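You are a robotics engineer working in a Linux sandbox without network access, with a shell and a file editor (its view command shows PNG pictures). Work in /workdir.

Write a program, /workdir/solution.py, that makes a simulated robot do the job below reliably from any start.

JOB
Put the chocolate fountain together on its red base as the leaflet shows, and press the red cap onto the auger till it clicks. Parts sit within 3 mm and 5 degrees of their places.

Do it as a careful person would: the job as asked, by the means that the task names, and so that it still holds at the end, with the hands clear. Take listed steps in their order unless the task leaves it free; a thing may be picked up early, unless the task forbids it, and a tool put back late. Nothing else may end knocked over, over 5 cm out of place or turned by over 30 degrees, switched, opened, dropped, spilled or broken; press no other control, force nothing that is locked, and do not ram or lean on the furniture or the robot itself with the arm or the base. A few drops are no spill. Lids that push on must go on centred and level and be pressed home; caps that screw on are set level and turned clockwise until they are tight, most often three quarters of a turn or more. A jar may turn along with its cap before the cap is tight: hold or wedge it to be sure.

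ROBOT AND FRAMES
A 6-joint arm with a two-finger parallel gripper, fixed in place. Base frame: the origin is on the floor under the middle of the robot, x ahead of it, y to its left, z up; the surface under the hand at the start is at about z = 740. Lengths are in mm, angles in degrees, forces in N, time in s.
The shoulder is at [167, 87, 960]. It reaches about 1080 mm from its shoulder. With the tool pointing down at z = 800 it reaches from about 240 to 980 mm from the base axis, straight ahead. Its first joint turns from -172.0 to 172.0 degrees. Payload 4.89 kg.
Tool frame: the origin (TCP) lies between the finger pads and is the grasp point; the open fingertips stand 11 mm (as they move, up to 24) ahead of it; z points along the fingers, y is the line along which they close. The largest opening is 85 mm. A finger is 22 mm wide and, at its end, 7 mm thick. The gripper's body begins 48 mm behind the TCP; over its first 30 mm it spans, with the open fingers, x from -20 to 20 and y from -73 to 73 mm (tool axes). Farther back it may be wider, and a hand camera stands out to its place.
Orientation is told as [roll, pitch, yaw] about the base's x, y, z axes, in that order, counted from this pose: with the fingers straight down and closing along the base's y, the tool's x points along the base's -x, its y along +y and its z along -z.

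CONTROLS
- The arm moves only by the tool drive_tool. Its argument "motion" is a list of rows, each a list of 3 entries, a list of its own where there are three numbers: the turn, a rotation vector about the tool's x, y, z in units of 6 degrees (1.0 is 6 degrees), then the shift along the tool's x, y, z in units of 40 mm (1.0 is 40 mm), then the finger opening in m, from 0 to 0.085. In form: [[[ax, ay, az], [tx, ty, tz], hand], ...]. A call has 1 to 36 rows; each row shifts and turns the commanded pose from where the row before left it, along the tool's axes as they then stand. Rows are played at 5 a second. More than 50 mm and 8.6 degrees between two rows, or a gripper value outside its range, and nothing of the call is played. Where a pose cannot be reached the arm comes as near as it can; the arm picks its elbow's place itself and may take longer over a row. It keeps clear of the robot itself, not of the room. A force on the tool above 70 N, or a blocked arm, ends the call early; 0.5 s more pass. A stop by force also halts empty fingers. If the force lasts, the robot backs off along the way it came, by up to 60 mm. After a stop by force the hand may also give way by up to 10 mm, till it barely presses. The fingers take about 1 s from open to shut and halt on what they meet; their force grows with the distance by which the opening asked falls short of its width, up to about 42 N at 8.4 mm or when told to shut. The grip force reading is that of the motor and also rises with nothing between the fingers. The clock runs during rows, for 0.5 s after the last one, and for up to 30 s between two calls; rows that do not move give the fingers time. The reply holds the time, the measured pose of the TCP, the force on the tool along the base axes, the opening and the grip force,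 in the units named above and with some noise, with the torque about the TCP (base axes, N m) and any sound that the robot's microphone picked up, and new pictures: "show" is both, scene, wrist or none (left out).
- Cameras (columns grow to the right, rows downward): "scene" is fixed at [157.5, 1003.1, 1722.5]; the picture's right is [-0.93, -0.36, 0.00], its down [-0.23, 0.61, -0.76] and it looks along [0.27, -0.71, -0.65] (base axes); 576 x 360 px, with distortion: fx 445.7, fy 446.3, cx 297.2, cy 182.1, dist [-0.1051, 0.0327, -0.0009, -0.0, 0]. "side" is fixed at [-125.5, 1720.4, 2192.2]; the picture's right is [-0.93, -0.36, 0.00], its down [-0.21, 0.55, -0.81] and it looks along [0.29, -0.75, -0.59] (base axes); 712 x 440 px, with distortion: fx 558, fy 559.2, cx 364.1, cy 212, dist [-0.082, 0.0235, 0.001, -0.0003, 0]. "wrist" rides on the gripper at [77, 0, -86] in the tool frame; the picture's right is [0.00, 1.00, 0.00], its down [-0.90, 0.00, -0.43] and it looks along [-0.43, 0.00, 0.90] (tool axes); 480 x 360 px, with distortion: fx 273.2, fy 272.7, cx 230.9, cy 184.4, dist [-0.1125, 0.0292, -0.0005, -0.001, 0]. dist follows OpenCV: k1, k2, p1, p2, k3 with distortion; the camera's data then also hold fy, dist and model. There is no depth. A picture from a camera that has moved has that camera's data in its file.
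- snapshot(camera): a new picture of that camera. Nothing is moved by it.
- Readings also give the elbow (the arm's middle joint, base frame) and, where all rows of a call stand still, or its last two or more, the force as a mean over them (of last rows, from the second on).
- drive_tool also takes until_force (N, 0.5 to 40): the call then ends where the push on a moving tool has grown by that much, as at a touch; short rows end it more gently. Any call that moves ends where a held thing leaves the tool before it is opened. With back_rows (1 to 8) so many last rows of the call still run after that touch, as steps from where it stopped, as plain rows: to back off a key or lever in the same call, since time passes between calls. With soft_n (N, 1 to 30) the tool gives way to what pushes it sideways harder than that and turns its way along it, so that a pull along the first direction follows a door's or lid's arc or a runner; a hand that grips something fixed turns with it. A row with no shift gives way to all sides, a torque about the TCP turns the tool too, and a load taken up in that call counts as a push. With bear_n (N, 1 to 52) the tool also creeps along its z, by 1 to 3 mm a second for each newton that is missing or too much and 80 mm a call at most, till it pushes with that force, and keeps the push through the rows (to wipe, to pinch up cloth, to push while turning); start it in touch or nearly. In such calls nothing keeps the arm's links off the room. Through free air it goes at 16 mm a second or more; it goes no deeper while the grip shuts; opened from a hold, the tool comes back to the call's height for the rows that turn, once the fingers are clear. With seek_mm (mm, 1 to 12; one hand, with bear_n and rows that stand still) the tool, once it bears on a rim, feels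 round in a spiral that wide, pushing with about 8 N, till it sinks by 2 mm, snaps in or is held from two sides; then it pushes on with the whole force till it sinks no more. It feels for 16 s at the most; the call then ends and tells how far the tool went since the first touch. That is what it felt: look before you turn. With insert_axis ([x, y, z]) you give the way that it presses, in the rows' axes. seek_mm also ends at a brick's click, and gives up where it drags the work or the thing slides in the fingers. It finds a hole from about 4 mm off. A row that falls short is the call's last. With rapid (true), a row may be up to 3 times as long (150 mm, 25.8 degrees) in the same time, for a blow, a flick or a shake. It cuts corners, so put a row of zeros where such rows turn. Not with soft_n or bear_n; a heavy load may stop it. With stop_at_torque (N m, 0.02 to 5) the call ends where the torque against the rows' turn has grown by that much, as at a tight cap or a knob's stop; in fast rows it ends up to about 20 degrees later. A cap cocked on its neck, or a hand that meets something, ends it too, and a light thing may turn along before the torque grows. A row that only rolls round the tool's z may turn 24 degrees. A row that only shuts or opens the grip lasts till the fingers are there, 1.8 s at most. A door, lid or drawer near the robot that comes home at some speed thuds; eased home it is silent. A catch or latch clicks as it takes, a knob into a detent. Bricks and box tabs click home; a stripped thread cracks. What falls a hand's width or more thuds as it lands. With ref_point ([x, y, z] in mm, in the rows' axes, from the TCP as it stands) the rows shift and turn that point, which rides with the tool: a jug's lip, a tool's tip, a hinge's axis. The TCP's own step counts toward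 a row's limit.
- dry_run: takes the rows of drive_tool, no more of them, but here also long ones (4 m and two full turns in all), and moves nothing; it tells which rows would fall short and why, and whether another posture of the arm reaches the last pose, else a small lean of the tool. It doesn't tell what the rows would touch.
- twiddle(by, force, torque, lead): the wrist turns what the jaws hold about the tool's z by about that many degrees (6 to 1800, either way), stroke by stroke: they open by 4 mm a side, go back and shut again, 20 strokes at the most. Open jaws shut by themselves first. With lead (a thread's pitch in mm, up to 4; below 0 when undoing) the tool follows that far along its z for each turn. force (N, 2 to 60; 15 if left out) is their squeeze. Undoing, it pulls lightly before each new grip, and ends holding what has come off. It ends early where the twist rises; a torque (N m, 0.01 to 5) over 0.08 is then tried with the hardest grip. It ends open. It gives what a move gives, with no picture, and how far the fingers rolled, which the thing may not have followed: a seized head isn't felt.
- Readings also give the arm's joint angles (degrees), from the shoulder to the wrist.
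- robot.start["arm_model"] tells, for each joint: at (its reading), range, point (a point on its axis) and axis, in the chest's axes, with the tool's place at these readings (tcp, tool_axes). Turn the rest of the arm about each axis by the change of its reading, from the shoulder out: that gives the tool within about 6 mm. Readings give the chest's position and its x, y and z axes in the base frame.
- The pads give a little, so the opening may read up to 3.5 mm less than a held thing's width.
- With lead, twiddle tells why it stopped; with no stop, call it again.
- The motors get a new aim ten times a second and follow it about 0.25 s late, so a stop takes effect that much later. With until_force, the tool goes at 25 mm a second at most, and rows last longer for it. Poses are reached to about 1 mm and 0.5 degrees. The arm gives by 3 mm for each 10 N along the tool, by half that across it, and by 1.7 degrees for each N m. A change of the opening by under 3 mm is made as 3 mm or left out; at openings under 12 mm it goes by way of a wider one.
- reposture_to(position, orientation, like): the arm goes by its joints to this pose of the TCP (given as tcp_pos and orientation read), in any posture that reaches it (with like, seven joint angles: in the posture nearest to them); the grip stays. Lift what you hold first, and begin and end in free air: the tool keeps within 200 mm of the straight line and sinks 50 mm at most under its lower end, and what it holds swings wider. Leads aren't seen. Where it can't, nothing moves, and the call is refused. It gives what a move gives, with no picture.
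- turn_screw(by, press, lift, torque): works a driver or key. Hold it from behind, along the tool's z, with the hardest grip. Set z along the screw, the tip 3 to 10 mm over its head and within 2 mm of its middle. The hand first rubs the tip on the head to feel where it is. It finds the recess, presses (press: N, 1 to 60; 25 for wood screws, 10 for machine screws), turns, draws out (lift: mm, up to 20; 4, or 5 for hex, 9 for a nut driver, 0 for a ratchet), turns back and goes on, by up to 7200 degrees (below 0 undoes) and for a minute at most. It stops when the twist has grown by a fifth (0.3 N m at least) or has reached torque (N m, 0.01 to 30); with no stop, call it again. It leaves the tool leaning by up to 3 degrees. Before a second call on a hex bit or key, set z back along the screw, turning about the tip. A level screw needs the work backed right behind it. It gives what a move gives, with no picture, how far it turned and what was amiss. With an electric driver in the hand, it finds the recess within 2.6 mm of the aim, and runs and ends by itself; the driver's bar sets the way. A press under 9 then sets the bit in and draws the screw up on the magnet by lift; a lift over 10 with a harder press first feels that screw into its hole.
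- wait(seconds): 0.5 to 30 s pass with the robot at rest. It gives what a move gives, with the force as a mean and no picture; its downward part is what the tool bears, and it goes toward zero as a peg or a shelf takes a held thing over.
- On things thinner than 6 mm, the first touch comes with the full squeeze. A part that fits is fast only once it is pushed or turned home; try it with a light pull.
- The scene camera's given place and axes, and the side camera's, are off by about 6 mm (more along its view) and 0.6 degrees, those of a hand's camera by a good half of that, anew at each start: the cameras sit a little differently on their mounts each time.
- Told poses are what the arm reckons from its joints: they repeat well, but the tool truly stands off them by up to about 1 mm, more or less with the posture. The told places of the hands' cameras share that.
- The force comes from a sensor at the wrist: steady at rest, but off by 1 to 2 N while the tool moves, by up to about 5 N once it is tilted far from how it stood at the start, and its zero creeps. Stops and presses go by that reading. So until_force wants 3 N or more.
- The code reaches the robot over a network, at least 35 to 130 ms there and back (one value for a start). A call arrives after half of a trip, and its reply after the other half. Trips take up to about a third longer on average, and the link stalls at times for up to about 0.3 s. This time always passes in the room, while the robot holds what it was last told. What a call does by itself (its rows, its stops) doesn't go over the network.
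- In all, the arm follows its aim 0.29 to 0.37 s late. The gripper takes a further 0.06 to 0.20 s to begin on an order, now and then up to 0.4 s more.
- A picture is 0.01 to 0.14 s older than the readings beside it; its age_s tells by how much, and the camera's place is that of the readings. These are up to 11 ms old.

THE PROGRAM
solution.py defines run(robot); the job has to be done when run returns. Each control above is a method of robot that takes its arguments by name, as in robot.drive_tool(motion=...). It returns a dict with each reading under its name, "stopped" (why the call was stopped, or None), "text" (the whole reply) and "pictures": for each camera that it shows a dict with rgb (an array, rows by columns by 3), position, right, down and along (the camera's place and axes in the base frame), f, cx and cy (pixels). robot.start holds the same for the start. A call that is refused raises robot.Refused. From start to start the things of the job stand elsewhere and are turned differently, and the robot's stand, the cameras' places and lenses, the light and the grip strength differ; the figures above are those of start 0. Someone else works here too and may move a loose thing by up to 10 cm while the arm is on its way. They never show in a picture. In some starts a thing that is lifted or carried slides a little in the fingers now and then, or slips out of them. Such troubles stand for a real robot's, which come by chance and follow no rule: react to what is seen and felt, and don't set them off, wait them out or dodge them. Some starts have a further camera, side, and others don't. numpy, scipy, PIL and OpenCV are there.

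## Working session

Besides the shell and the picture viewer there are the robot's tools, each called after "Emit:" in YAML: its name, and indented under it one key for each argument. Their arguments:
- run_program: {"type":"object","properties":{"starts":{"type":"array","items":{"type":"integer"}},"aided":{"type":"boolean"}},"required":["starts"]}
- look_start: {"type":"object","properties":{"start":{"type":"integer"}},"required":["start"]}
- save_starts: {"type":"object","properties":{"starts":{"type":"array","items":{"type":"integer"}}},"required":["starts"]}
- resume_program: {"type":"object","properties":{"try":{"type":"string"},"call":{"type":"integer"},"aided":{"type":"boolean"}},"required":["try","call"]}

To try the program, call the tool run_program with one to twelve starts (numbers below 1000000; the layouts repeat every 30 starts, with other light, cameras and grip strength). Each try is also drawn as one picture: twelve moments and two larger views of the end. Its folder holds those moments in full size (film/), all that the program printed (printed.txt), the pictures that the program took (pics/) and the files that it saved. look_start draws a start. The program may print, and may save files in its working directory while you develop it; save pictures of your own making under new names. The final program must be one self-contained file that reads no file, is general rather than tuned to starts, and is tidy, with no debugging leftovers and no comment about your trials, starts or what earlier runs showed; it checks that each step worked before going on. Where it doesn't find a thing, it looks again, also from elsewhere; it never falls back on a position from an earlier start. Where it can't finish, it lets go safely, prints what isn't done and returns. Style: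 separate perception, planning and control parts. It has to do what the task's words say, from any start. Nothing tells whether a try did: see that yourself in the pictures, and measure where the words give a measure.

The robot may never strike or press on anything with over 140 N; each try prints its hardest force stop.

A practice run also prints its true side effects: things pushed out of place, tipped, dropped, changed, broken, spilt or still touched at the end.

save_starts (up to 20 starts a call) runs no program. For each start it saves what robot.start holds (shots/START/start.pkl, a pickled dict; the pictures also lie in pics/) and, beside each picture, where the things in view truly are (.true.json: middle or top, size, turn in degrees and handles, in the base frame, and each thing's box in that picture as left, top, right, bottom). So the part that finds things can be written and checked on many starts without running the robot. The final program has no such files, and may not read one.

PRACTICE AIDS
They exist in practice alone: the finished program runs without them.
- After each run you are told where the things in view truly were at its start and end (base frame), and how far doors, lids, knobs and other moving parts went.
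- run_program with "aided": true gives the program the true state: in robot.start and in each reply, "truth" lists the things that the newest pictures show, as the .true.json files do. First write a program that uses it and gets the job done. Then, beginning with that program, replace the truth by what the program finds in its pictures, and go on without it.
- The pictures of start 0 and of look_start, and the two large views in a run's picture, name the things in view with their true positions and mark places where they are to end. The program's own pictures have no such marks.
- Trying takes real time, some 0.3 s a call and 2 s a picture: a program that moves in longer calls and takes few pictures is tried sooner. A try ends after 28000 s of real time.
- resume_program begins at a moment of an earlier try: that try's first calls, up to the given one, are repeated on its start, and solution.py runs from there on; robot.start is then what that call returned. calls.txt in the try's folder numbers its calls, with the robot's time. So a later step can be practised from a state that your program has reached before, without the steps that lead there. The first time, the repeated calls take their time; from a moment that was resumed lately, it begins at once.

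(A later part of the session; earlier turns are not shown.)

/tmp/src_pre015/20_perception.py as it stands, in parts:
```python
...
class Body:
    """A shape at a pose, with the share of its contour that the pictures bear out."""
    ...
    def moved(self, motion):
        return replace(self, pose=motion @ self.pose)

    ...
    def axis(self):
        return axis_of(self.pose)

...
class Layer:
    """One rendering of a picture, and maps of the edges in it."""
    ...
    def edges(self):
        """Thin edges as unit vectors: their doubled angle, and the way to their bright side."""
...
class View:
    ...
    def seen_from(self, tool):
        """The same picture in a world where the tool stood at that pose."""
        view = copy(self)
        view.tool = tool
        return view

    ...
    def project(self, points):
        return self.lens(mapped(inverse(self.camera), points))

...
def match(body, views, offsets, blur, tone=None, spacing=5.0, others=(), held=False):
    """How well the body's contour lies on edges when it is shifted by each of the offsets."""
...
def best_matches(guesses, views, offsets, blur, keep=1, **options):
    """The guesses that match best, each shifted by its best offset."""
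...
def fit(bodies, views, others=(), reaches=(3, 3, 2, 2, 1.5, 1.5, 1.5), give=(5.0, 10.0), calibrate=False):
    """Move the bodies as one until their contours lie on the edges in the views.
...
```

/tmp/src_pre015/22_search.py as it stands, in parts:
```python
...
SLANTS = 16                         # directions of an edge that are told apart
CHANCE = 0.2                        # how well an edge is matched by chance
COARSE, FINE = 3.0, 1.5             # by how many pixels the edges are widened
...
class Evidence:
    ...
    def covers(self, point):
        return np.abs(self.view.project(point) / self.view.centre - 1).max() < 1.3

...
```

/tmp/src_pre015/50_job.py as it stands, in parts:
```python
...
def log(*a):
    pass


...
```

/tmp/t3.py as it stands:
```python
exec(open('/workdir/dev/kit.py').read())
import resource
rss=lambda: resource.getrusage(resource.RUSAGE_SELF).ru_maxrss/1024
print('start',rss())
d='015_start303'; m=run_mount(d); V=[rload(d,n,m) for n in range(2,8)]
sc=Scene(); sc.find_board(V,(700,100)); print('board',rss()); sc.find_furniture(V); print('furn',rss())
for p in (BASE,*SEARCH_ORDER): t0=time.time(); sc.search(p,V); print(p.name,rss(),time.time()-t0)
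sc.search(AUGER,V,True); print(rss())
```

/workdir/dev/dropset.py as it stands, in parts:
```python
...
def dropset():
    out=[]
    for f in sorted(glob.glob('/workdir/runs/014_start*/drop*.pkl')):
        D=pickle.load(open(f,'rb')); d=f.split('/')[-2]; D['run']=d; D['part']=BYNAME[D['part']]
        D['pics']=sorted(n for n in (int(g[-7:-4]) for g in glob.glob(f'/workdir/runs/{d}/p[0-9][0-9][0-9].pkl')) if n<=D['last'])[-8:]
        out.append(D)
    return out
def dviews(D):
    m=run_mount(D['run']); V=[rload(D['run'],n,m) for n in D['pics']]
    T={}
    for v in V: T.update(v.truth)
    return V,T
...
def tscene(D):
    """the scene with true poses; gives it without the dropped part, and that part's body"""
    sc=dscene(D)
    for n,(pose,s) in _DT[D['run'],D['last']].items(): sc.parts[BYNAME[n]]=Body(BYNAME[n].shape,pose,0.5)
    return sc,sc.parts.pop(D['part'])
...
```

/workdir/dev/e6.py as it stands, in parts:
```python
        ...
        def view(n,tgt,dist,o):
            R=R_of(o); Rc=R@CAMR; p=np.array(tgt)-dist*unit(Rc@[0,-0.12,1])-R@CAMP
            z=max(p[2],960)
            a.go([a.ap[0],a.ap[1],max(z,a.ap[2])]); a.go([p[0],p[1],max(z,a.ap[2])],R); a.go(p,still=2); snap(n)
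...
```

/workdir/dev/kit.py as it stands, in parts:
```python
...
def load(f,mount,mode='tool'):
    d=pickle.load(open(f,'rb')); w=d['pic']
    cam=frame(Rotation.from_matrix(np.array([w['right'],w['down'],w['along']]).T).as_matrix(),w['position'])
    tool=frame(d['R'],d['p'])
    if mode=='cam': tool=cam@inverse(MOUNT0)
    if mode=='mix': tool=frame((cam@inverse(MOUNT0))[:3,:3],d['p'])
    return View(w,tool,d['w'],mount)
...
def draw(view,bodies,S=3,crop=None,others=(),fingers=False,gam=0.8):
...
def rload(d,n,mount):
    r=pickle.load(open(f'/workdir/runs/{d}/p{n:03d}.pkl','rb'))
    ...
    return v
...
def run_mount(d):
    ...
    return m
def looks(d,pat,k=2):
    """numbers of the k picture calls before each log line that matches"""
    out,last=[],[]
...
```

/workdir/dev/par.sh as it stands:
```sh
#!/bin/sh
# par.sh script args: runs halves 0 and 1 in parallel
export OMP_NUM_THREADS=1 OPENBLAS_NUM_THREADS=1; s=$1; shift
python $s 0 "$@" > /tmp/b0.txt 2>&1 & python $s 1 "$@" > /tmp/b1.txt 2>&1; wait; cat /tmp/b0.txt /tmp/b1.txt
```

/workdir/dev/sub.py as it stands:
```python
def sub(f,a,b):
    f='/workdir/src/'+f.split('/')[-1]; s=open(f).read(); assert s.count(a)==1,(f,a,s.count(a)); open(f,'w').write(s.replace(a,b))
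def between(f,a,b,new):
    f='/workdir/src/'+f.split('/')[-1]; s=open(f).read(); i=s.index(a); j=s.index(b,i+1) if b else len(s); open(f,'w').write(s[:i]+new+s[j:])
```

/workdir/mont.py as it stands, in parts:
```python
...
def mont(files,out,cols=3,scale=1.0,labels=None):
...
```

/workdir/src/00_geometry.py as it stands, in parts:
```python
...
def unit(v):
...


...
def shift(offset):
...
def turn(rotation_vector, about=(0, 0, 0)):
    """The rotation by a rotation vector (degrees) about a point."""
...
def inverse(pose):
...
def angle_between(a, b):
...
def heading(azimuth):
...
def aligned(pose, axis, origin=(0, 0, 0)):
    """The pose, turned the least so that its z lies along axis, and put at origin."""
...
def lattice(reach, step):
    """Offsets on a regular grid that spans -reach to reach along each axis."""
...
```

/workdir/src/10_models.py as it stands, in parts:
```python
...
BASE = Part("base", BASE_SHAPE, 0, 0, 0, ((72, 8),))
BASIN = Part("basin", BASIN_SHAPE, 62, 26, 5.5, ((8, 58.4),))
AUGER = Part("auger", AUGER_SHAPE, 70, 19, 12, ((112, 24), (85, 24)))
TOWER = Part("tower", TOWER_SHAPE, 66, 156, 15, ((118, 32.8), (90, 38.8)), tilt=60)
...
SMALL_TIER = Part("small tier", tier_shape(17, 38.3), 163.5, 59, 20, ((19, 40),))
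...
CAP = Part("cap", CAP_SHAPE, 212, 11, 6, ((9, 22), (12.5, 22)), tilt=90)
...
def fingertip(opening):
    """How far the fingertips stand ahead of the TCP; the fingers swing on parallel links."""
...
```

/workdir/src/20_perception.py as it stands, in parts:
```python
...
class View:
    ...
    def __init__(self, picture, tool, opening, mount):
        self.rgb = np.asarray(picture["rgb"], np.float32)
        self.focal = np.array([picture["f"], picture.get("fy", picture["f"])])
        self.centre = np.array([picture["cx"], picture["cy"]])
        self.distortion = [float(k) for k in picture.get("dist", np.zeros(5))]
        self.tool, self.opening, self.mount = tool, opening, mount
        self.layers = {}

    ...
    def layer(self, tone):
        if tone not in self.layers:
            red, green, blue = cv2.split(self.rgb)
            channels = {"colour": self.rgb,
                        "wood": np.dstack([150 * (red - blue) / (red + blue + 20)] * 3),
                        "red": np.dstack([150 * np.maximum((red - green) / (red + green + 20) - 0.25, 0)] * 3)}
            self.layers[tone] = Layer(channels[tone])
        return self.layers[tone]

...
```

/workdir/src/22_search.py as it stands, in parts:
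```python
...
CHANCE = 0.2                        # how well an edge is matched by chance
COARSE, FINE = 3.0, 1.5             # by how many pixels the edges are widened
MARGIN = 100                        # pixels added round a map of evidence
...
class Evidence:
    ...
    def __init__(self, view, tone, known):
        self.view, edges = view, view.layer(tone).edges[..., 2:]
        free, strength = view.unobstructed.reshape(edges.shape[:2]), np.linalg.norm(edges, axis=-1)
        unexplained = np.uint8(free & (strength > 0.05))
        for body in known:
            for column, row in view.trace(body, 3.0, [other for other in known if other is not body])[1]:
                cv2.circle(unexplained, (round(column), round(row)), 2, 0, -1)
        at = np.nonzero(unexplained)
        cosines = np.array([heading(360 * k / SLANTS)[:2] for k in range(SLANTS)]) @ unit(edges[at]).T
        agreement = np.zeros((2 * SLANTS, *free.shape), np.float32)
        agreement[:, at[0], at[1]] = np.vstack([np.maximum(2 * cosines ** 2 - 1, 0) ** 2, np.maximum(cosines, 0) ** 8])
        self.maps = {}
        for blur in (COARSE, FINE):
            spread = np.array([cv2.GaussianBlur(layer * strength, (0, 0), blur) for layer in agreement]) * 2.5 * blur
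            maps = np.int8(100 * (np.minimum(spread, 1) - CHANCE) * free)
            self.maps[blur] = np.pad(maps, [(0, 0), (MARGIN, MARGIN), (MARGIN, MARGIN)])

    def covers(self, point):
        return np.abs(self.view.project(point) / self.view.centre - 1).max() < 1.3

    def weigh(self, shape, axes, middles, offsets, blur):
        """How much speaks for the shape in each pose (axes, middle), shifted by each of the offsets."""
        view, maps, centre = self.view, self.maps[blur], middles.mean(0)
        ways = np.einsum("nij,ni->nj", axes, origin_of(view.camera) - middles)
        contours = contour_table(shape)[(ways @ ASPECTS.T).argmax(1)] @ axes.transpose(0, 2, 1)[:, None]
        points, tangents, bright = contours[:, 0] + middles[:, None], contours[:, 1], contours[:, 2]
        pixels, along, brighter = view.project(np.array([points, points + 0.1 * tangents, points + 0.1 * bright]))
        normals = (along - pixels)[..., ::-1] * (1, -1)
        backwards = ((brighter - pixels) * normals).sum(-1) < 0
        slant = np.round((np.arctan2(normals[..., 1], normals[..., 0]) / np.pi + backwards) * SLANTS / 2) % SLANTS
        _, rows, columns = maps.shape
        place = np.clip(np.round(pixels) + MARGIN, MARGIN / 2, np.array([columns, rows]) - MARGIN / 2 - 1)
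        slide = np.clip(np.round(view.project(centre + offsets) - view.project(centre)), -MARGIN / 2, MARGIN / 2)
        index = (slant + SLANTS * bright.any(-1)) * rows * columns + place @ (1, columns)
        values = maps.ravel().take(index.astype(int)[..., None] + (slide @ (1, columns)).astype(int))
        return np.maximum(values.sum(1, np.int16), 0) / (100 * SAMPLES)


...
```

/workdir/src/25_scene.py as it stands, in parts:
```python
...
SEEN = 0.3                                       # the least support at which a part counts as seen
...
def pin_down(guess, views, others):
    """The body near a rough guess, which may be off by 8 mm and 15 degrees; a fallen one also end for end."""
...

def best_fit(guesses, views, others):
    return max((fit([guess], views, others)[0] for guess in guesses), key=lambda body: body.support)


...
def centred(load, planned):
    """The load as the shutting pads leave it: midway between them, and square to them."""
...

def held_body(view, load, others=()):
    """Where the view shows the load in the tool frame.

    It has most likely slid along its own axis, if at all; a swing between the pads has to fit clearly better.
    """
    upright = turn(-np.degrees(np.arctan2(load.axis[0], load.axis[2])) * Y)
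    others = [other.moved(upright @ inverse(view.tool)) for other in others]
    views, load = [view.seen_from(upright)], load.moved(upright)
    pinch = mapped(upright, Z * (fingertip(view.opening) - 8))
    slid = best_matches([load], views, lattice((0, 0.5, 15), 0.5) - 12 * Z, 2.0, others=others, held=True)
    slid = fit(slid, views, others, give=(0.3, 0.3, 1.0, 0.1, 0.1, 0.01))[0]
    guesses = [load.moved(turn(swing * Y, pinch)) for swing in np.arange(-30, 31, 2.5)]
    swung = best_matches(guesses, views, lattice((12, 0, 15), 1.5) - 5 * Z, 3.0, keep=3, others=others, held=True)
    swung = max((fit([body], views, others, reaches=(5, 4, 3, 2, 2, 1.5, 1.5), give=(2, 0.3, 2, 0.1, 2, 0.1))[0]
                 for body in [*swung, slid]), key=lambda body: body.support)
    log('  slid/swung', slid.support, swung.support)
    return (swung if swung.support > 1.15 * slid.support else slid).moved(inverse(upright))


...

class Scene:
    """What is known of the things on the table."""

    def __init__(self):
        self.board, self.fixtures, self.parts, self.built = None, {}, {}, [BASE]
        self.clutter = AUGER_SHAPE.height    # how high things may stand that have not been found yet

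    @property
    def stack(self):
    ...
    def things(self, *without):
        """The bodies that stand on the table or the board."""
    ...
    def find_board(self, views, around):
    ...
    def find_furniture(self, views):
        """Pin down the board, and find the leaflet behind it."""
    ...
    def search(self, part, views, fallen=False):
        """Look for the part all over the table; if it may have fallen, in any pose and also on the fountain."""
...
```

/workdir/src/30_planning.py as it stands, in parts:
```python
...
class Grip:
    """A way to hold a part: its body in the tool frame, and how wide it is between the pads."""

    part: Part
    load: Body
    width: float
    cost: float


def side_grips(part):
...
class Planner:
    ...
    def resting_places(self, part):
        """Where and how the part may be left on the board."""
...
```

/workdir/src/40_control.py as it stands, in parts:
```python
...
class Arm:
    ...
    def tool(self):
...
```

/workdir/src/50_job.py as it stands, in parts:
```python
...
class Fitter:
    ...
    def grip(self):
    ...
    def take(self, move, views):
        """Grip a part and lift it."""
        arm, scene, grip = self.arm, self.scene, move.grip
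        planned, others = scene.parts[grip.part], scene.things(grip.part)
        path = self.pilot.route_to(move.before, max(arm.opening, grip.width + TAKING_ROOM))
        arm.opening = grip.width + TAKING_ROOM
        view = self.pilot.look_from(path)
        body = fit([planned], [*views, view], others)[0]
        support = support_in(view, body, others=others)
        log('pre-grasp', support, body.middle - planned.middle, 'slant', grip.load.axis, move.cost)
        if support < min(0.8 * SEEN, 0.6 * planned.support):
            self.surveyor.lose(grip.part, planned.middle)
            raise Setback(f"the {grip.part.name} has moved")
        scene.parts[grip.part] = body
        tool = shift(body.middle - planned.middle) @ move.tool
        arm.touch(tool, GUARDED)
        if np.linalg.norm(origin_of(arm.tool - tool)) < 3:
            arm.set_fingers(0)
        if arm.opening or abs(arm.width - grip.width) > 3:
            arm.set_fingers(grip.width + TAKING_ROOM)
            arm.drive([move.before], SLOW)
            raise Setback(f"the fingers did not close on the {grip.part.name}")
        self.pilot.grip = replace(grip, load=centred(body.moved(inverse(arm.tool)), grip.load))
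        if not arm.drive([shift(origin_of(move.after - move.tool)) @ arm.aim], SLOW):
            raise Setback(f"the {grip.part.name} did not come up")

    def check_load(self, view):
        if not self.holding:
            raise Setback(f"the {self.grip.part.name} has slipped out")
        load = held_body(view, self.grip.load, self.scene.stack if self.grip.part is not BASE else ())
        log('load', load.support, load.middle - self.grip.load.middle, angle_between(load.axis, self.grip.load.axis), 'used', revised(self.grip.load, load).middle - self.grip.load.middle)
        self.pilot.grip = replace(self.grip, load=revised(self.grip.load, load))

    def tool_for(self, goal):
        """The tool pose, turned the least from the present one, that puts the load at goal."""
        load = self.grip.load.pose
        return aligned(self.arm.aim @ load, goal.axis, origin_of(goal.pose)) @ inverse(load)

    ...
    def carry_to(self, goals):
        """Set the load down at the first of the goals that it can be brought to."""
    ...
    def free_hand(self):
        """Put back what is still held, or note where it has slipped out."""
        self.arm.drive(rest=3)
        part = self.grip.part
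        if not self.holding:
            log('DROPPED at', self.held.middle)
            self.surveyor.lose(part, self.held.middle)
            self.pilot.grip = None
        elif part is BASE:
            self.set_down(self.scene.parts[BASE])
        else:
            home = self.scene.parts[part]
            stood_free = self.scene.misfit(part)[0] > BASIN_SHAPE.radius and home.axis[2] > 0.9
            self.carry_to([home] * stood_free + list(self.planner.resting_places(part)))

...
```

```bash
cd /workdir && python - <<'EOF'
exec(open('/workdir/dev/sub.py').read())
f='22_search.py'
between(f,'COARSE, FINE =','TILE =','''COARSE, FINE = 2, 1                 # how many pixels go into a cell of a map of evidence
MARGIN = 48                         # cells added round such a map
''')
between(f,'        cosines = np.array([heading','    def covers(','''        self.maps = {cell: np.zeros((SLANTS * 3 // 2, *(np.array(free.shape) // cell + 2 * MARGIN)), np.int8)
                     for cell in (COARSE, FINE)}
        for layer in range(SLANTS * 3 // 2):    # first the edges whose bright side is known, then the others
            cosine, agreement = unit(edges[at]) @ heading(360 * layer / SLANTS)[:2], np.zeros_like(strength)
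            agreement[at] = np.maximum(cosine, 0) ** 8 if layer < SLANTS else np.maximum(2 * cosine ** 2 - 1, 0) ** 2
            for cell, maps in self.maps.items():
                spread = cv2.GaussianBlur(agreement * strength, (0, 0), 1.5 * cell) * 3.75 * cell
                maps[layer, MARGIN:-MARGIN, MARGIN:-MARGIN] = (100 * (np.minimum(spread, 1) - CHANCE) * free)[::cell, ::cell]

''')
s=open('/workdir/src/'+f).read()
s=s.replace('offsets, blur','offsets, cell').replace('self.maps[blur]','self.maps[cell]')
open('/workdir/src/'+f,'w').write(s)
sub(f,'np.round(pixels) + MARGIN,','np.round(pixels / cell) + MARGIN,')
sub(f,'np.round(view.project(centre + offsets) - view.project(centre)), -MARGIN / 2','np.round((view.project(centre + offsets) - view.project(centre)) / cell), -MARGIN / 2')
sub(f,'index = (slant + SLANTS * bright.any(-1)) * rows','index = np.where(bright.any(-1), slant, SLANTS + slant % (SLANTS / 2)) * rows')
f='20_perception.py'
sub(f,'np.asarray(picture["rgb"], np.float32)','np.asarray(picture["rgb"])')
between(f,'            red, green, blue = cv2.split','        return self.layers[tone]','''            image = self.rgb.astype(np.float32)
            red, green, blue = cv2.split(image)
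            if tone == "wood":
                image = np.dstack([150 * (red - blue) / (red + blue + 20)] * 3)
            elif tone == "red":
                image = np.dstack([150 * np.maximum((red - green) / (red + green + 20) - 0.25, 0)] * 3)
            self.layers[tone] = Layer(image)
''')
f='25_scene.py'
between(f,'def held_body(','class Scene:','''def held_body(view, load, hung, others):
    """Where the view shows the load in the tool frame; it has hung along hung, and now hangs as in the view.

    It has most likely slid downwards, if at all.  A swing between the pads has to fit far better,
    and can't be told on a load as small as the cap.
    """
    others, views = [other.moved(inverse(view.tool)) for other in others], [view.seen_from(np.eye(4))]
    ways = unit(np.linspace(hung, -view.tool[2, :3], 5) * (1, 0, 1))
    offsets = np.concatenate([np.arange(-1, 20, 0.5)[:, None] * way for way in ways])
    scores = match(load, views, offsets, 1.5, spacing=3.0, others=others, held=True)
    slid = load.moved(shift(offsets[np.argmax(scores * (1 - np.linalg.norm(offsets, axis=1) / 125))]))
    support = fit([slid], views, others, give=(0.3, 0.15))[0].support
    if load.extent > 25:
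        pinch = Z * (fingertip(view.opening) - 8)
        guesses = [load.moved(turn(swing * Y, pinch)) for swing in np.arange(-30, 31, 2.5)]
        guesses = best_matches(guesses, views, lattice((12, 0, 12), 1.5), 3.0, keep=3, others=others, held=True)
        swung = best_fit([*guesses, slid], views, others, reaches=(5, 4, 3, 2, 2, 1.5, 1.5), give=(2, 0.3, 2, 0.1, 2, 0.1))
        log('  slid/swung', support, swung.support)
        if swung.support > max(1.5 * support, SEEN):
            return swung
    return slid if support > 0.8 * SEEN else load


''')
sub(f,'''def best_fit(guesses, views, others):
    return max((fit([guess], views, others)[0]''','''def best_fit(guesses, views, others, **options):
    return max((fit([guess], views, others, **options)[0]''')
f='30_planning.py'
sub(f,'''    width: float
    cost: float
''','''    width: float
    cost: float
    hung: np.ndarray = None    # the way down, in the tool frame, when the part was taken
''')
f='50_job.py'
sub(f,'load=centred(body.moved(inverse(arm.tool)), grip.load))','load=centred(body.moved(inverse(arm.tool)), grip.load), hung=-arm.tool[2, :3])')
between(f,'        load = held_body(view','    def tool_for(','''        load = held_body(view, self.grip.load, self.grip.hung, self.pilot.obstacles)
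        log('load', load.middle - self.grip.load.middle, angle_between(load.axis, self.grip.load.axis))
        self.pilot.grip = replace(self.grip, load=load)

''')
sub(f,'''self.carry_to([home] * stood_free + list(self.planner.resting_places(part)))''','''self.carry_to([*([home] if stood_free else []), *self.planner.resting_places(part)])''')
EOF
python /tmp/t3.py; cat dev/t_survey.py
```

```text
start 84.73828125
board 157.984375
furn 171.14453125
base 248.2265625 1.7724254131317139
basin 248.2265625 1.6848175525665283
large tier 248.45703125 1.525186538696289
middle tier 248.48828125 1.5177128314971924
small tier 248.51171875 1.3543238639831543
crown 248.51171875 1.3942146301269531
auger 249.64453125 1.861882209777832
cap 279.4921875 2.3798604011535645
tower 285.54296875 3.3535451889038086
355.9765625
exec(open('/workdir/dev/kit.py').read())
def log(*a): global LAST; LAST=a[2]
R={}
for d in sorted(glob.glob('/workdir/runs/01[1-4]_start*')): R[int(d.split('start')[1])%30]=d.split('/')[-1]
for s in [x for x in sorted(R) if len(sys.argv)<3 or str(x) in sys.argv[2:]][int(sys.argv[1])::2]:
    d=R[s]; ns=looks(d,'search base',6)[0][0]; m=run_mount(d)
    r=pickle.load(open(f'/workdir/runs/{d}/p{ns[0]:03d}.pkl','rb')); w=r['pictures']['wrist']
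    tool=frame(Rotation.from_euler('xyz',r['orientation'],degrees=True).as_matrix(),r['tcp_pos'])@TOOL_DOWN
    m0=Mount(inverse(tool)@frame(Rotation.from_matrix(np.array([w['right'],w['down'],w['along']]).T).as_matrix(),w['position']))
    V=[rload(d,n,m0) for n in ns]; T={}
    for v in V: T.update(v.truth)
    sc=Scene(); t0=time.time(); sc.find_board(V,np.array(T['dark draining board']['centre'])); sc.find_leaflet(V)
    out=f'{s:2d}'
    for p in (BASE,)+SEARCH_ORDER:
        sc.search(p,V,p.tilt); k=[k for k in KEY if KEY[k] is p][0]; t=T[TN[k]]; b=sc.parts.get(p)
        if p is BASE:
            m0.pose=m.pose; sc.find_board(V,sc.board.middle); sc.find_leaflet(V)
            if b: sc.parts[p]=fit([b],V,sc.things(p))[0]
        e=np.linalg.norm(b.middle-t['centre']) if b else 999
        ok=e<(9 if p is BASE else 5) and abs(angle_between(b.axis,Z)-t['tilt'])<12
        far=[x for x in LAST if np.linalg.norm(x[2]-t['centre'])>20]
        out+=f' {k} {b.support if b else 0:.2f}'+('' if ok else f' BAD({e:.0f},{t["tilt"]})')+(f'<{far[0][1]:.2f}>' if far else '')
    print(out,'%.0fs'%(time.time()-t0),flush=True)
```

```bash
cd /workdir && for s in 303 304 318 324 328; do echo == $s; grep -v '^   #' runs/015_start$s/log.txt | grep -v MOUNT | grep -A17 -m1 'SETBACK' | cut -c1-200; done
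```

```text
== 303
SETBACK the arm was stopped on its way
DROPPED at [599.29 148.19 805.09]
  stack 0.62 [31.41  1.07  0.95]
  confirm basin 0.61 [ 0.23  0.03 -0.49]
  confirm large tier 0.52 [ 0.5  -0.01 -1.35]
  confirm middle tier 0.49 [ 2.2  -0.05 -3.1 ]
  confirm small tier 0.5 [ 1.33 -0.21 -0.83]
  confirm crown 0.48 [ 0.78  0.19 -0.37]
  confirm auger 0.47 [ 0.34  0.18 -0.07]
  confirm cap 0.39 [-1.07 -1.36  0.05]
  confirm tower 0.38 [-0.08 -0.04  0.17]
  stack 0.59 [-0.16  0.27  0.13]
inspect base [585.39 147.07 791.81] [-0.07  0.01  1.  ] [0.76 0.61] moved [-0.64  0.16  1.01]
LEVEL [609.39 147.07 749.  ] 23.4 44.3
pre-grasp 0.71 [-0.11 -0.04  0.1 ] slant [ 0.  0. -1.] 0.2
  slid/swung 0.62 0.78
load 0.78 [ 1.61  0.15 -0.58] 2.54 used [ 1.61  0.15 -0.58]
inspect base [610.33 147.49 793.21] [-0.02 -0.    1.  ] [0.64 0.71] moved [ 1.16  0.05 -0.92]
== 304
SETBACK the basin has moved
  stack 0.59 [-0.06  0.39  0.07]
search basin [(0.69, array([590., 441., 768.]), 1), (0.69, array([590., 441., 768.]), 1), (0.07, array([570., 131., 829.]), 0)]
  confirm large tier 0.51 [ 0.25 -0.29 -4.13]
  confirm middle tier 0.5 [ 0.99 -0.01 -1.05]
  confirm small tier 0.48 [ 0.5  -0.07 -0.9 ]
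  confirm crown 0.49 [ 0.69 -0.18 -2.66]
  confirm auger 0.46 [-0.17  0.04 -2.05]
  confirm cap 0.37 [-1.22  0.95  0.08]
  confirm tower 0.37 [ 0.19  0.13 -0.98]
  stack 0.69 [-0.04 -0.08  0.24]
inspect basin [590.46 439.91 767.14] [ 0. -0.  1.] [0.82 0.84] moved [ 0.58 -0.59 -0.4 ]
misfit basin [309.43 -62.08   0.15]
pre-grasp 0.76 [ 0.1  -0.15 -0.02] slant [ 0.  0. -1.] 0.25
  slid/swung 0.64 0.64
load 0.64 [-0.08 -0.77 -0.15] 0.07 used [0. 0. 0.]
  stack 0.18 [ 0.08 -0.52  0.01]
  stack 0.62 [0.56 0.9  0.08]
== 318
SETBACK the arm was stopped on its way
DROPPED at [ 851.13   -6.63 1037.74]
  stack 0.52 [ 0.17 -0.27  0.06]
search small tier [(0.14, array([953., -87., 771.]), 11), (0.61, array([958., -80., 762.]), 157), (0.12, array([779., 217., 928.]), 0)]
  confirm crown 0.58 [ 0.42  0.33 -0.5 ]
  confirm cap 0.59 [0.54 2.43 0.05]
  confirm middle tier 0.54 [1.57 0.5  0.77]
  stack 0.46 [-0.01 -0.12  0.04]
inspect small tier [958.6  -79.65 761.17] [-0.37  0.09 -0.92] [0.58 0.64] moved [ 0.5   0.28 -1.15]
misfit small tier [ 347.36 -166.57  157.45]
SETBACK the small tier is out of the fingers' reach
  stack 0.55 [-0.01 -0.56  0.03]
  confirm small tier 0.59 [-0.89 -0.28  0.44]
  confirm crown 0.55 [0.04 0.22 0.7 ]
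  confirm cap 0.57 [ 0.38  1.86 -0.31]
  confirm middle tier 0.56 [1.5  0.14 0.9 ]
  stack 0.45 [ 0.34 -0.12 -0.12]
inspect small tier [958.76 -79.72 760.87] [-0.37  0.09 -0.93] [0.6  0.64] moved [ 0.16 -0.07 -0.29]
== 324
SETBACK the crown is not where it was
  stack 0.55 [0.19 0.29 0.28]
search crown [(0.57, array([563., -16., 760.]), 1), (0.57, array([563., -16., 760.]), 1), (0.18, array([565.,  85., 960.]), 0)]
  confirm cap 0.48 [-1.53  0.76  0.86]
  confirm small tier 0.55 [-0.19  0.6   0.16]
  stack 0.62 [ 0.09  0.   -0.01]
inspect crown [562.34 -15.5  760.49] [-0.   -0.01  1.  ] [0.32 0.75] moved [-0.31  0.18  0.19]
misfit crown [ 100.19 -199.5     0.5 ]
pre-grasp 0.56 [ 0.24 -0.18 -0.42] slant [ 0.57  0.   -0.82] 0.87
  slid/swung 0.51 0.63
load 0.63 [-2.01  0.02  1.39] 6.73 used [-2.01  0.02  1.39]
  stack 0.62 [0.05 0.02 0.32]
hover 0.64 [ 4.65 -0.02 -0.11] [-0.   -6.73 -0.  ]
  slid/swung 0.58 0.61
load 0.58 [-0.13  0.02  0.19] 0.0 used [-0.11 -0.    0.2 ]
hover 0.61 [ 0.11  0.   -0.2 ] [-0.  0.  0.]
gap 1.38
  stack 0.65 [-0.12  0.25  0.14]
== 328
SETBACK the arm was stopped on its way
DROPPED at [721.92 114.81 967.36]
  stack 0.75 [-0.49  0.13  0.09]
search auger [(0.17, array([995., 253., 812.]), 25), (0.5, array([781.,  64., 761.]), 90), (0.05, array([660.,  85., 895.]), 0)]
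  confirm large tier 0.51 [ 0.13  0.15 -1.91]
  confirm middle tier 0.54 [ 0.62  0.11 -1.19]
  confirm small tier 0.56 [ 0.39 -0.07 -0.43]
  confirm crown 0.55 [ 0.28  0.11 -0.28]
  confirm cap 0.47 [-0.28  0.25 -0.36]
  confirm tower 0.43 [ 0.08 -0.03 -0.24]
  confirm basin 0.78 [-0.49  0.15  0.11]
  stack 0.68 [-0.29  0.1  -0.35]
inspect auger [781.08  63.44 760.57] [-0.3  -0.95 -0.  ] [0.48 0.5 ] moved [ 0.49 -0.23 -0.49]
misfit auger [ 123.54 -134.16   90.13]
pre-grasp 0.5 [-0.08  0.03  0.27] slant [-0.71  0.   -0.71] 2.27
  slid/swung 0.57 0.62
load 0.57 [-0.03  0.15 -0.04] 0.03 used [0. 0. 0.]
  stack 0.72 [-0.79  0.24  0.47]
```

```bash
cd /workdir && cat > /tmp/t6.py <<'EOF'
exec(open('/workdir/dev/kit.py').read())
import tracemalloc
d='015_start303'; m=run_mount(d); V=[rload(d,n,m) for n in range(2,8)]
tracemalloc.start()
def st(n): print(n,[round(x/1e6) for x in tracemalloc.get_traced_memory()]); tracemalloc.reset_peak()
L=V[0].layer('colour'); print(L.image.dtype,L.edges.dtype,L.spread(2.).dtype); st('layer')
sc=Scene(); sc.find_board(V,(700,100)); st('board'); sc.find_furniture(V); st('furn')
for p in (BASE,BASIN,AUGER,CAP,TOWER): sc.search(p,V); st(p.name)
sc.search(AUGER,V,True); st('fallen')
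EOF
python /tmp/t6.py
sed -i 's/sc.find_leaflet(V)/sc.find_furniture(V)/; s/sc.search(p,V,p.tilt)/sc.search(p,V)/; s/        far=.*/        far=[]/; s/01\[1-4\]_start/01[1-4]_start/' dev/t_survey.py
cat > dev/t_drop.py <<'EOF'
exec(open('/workdir/dev/dropset.py').read())
kw={}; exec(sys.argv[2]) if len(sys.argv)>2 else 0
S=[D for D in dropset() if SHORT[D["part"]] in kw.get("only","au tw cr st mt lt cap").split() and (kw.get('all') or tscene(D)[1].axis[2]<0.985)][int(sys.argv[1])::2]
def log(*a): global LAST; LAST=a[2]
for D in S:
    V,T=dviews(D); p=D['part']; sc,tb=tscene(D); t0=time.time()
    sc.search(p,V,True); b=sc.parts.get(p)
    if b: b=pin_down(b,V,sc.things(p))
    ok=b and np.linalg.norm(b.middle-tb.middle)<5 and b.axis@tb.axis>0.97
    print(D['run'][9:],SHORT[p].ljust(3),'%3d'%angle_between(tb.axis,Z),'OK ' if ok else 'BAD',[(x[0],round(np.linalg.norm(x[1]-tb.middle)),x[2]) for x in LAST if x],'' if ok or not b else (b.middle-tb.middle,round(angle_between(b.axis,tb.axis))),'%.0fs'%(time.time()-t0),flush=True)
EOF
dev/par.sh dev/t_drop.py
```

```text
float32 float32 float32
layer [8, 22]
board [54, 76]
furn [71, 87]
base [96, 155]
basin [97, 153]
auger [98, 154]
cap [127, 187]
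tower [128, 187]
fallen [128, 256]
198 tw   89 OK  [(0.14, 305, 47), (0.42, 1, 90), (0.09, 205, 0)]  20s
198 cap  89 OK  [(0.59, 1, 90), (0.58, 1, 91)]  10s
200 lt   12 OK  [(0.49, 2, 14), (0.49, 2, 14)]  14s
200 cap  89 OK  [(0.38, 0, 87), (0.38, 0, 87)]  9s
201 tw   48 OK  [(0.31, 2, 49), (0.31, 2, 49)]  18s
201 cr   27 OK  [(0.33, 1, 23), (0.42, 1, 29)]  9s
202 cr  179 OK  [(0.13, 157, 16), (0.44, 3, 177)]  9s
204 st  178 OK  [(0.15, 10, 14), (0.44, 2, 172)]  9s
205 tw   90 OK  [(0.15, 335, 39), (0.32, 0, 91), (0.09, 282, 1)]  21s
205 cap  73 OK  [(0.15, 264, 57), (0.44, 1, 73)]  9s
207 tw   89 OK  [(0.1, 161, 44), (0.34, 1, 90)]  18s
208 st   28 OK  [(0.35, 3, 23), (0.56, 0, 28)]  10s
211 tw   72 OK  [(0.17, 13, 64), (0.34, 2, 74)]  18s
211 st  154 OK  [(0.09, 330, 1), (0.49, 1, 154)]  10s
216 st  126 OK  [(0.0, 184, 12), (0.4, 1, 126)]  11s
198 cr   21 OK  [(0.56, 0, 22), (0.56, 0, 22)]  9s
200 tw   86 OK  [(0.13, 295, 39), (0.39, 0, 86)]  20s
200 cr  179 OK  [(0.11, 150, 16), (0.5, 3, 172)]  9s
201 au   10 OK  [(0.25, 3, 11), (0.33, 0, 11), (0.03, 118, 0)]  34s
201 lt   17 OK  [(0.44, 1, 17), (0.44, 1, 17)]  14s
201 cap  90 BAD [(0.2, 7, 37), (0.24, 312, 52)] (array([-292.03,  -25.92,  106.66]), 60) 8s
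204 mt  179 BAD [(0.11, 477, 24), (0.31, 349, 95)] (array([ 89.29, 324.81,  39.43]), 85) 13s
204 cr  179 OK  [(0.14, 209, 21), (0.43, 3, 176)]  9s
205 cr  179 OK  [(0.13, 167, 19), (0.5, 1, 177)]  9s
207 au   90 OK  [(0.12, 156, 10), (0.28, 2, 90), (0.06, 161, 0)]  35s
208 au   90 OK  [(0.13, 219, 19), (0.42, 1, 91), (0.05, 196, 0)]  38s
209 cap  89 BAD [(0.49, 2, 79), (0.49, 2, 79)] (array([-0.68, -1.49, -0.33]), 168) 10s
211 mt  179 OK  [(0.13, 22, 9), (0.47, 1, 177)]  12s
216 tw   99 OK  [(0.13, 166, 43), (0.36, 2, 100), (0.06, 335, 0)]  19s
216 cap  88 OK  [(0.57, 2, 88), (0.57, 2, 88)]  8s
```

```bash
cd /workdir && grep -h -A1 'bear_n' runs/015_start320/log.txt | head -3 | cut -c1-170; cat > /tmp/t4.py <<'EOF'
exec(open('/workdir/dev/kit.py').read())
d='015_start318'; ims=[]
ns=[n for n,l in looks(d,'inspect small tier.*-0.9')][:1][0]
b=Body(SMALL_TIER.shape,aligned(np.eye(4),unit(np.array([-0.37,0.09,-0.92])),[958.6,-79.65,761.17])@shift(-15*Z))
for n in ns:
    v=rload(d,n,run_mount(d)); b=fit([b],[v])[0]; ims.append(draw(v,[b],S=4,crop=75,gam=0.6))
mont(ims,'v/a.png',2,1)
EOF
python /tmp/t4.py
```

```text
   #120 405.2 8 {'bear_n': 15} [605.0, 261.8, 1012.1] [0.0, -0.4, 23.0] F [-0.8, 0.3, 16.1] w 0.0  
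   #121 407.5 8 {'bear_n': 25} [604.6, 261.7, 1011.8] [0.0, -0.7, 23.0] F [-0.1, -0.1, 23.3] w 0.0  
   #122 409.7 8 {'bear_n': 35} [604.5, 262.0, 1011.6] [0.0, -0.7, 23.0] F [-1.5, -0.2, 34.2] w 0.0  {'heard': 'snap'}
```

View /workdir/v/a.png

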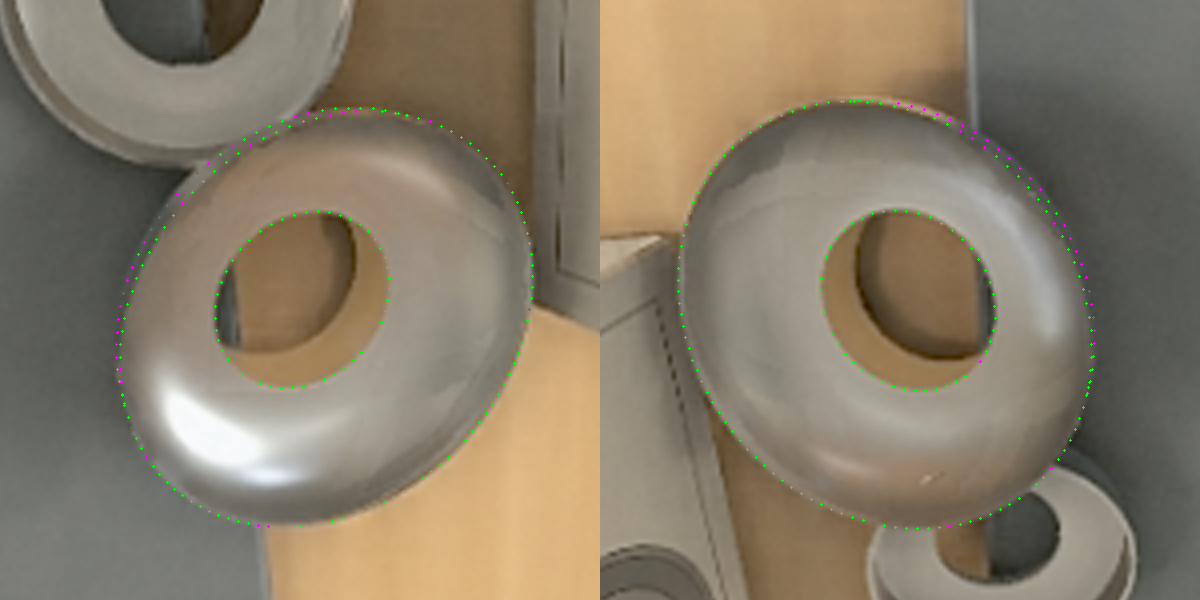

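```bash
cd /workdir && ls && wc -l src/*.py && cat build.sh
```

```text
build.sh
dev
mont.py
pics
runs
shots
solution.py
src
start0
tab.py
v
  102 src/00_geometry.py
  249 src/10_models.py
  260 src/20_perception.py
  110 src/22_search.py
  222 src/25_scene.py
  294 src/30_planning.py
   79 src/40_control.py
  465 src/50_job.py
 1781 total
#!/bin/sh
# build.sh [extra files]: concatenates src/*.py (and dev extras) into solution.py
cd /workdir && cat src/*.py "$@" > solution.py && python -m py_compile solution.py && rm -rf __pycache__
```

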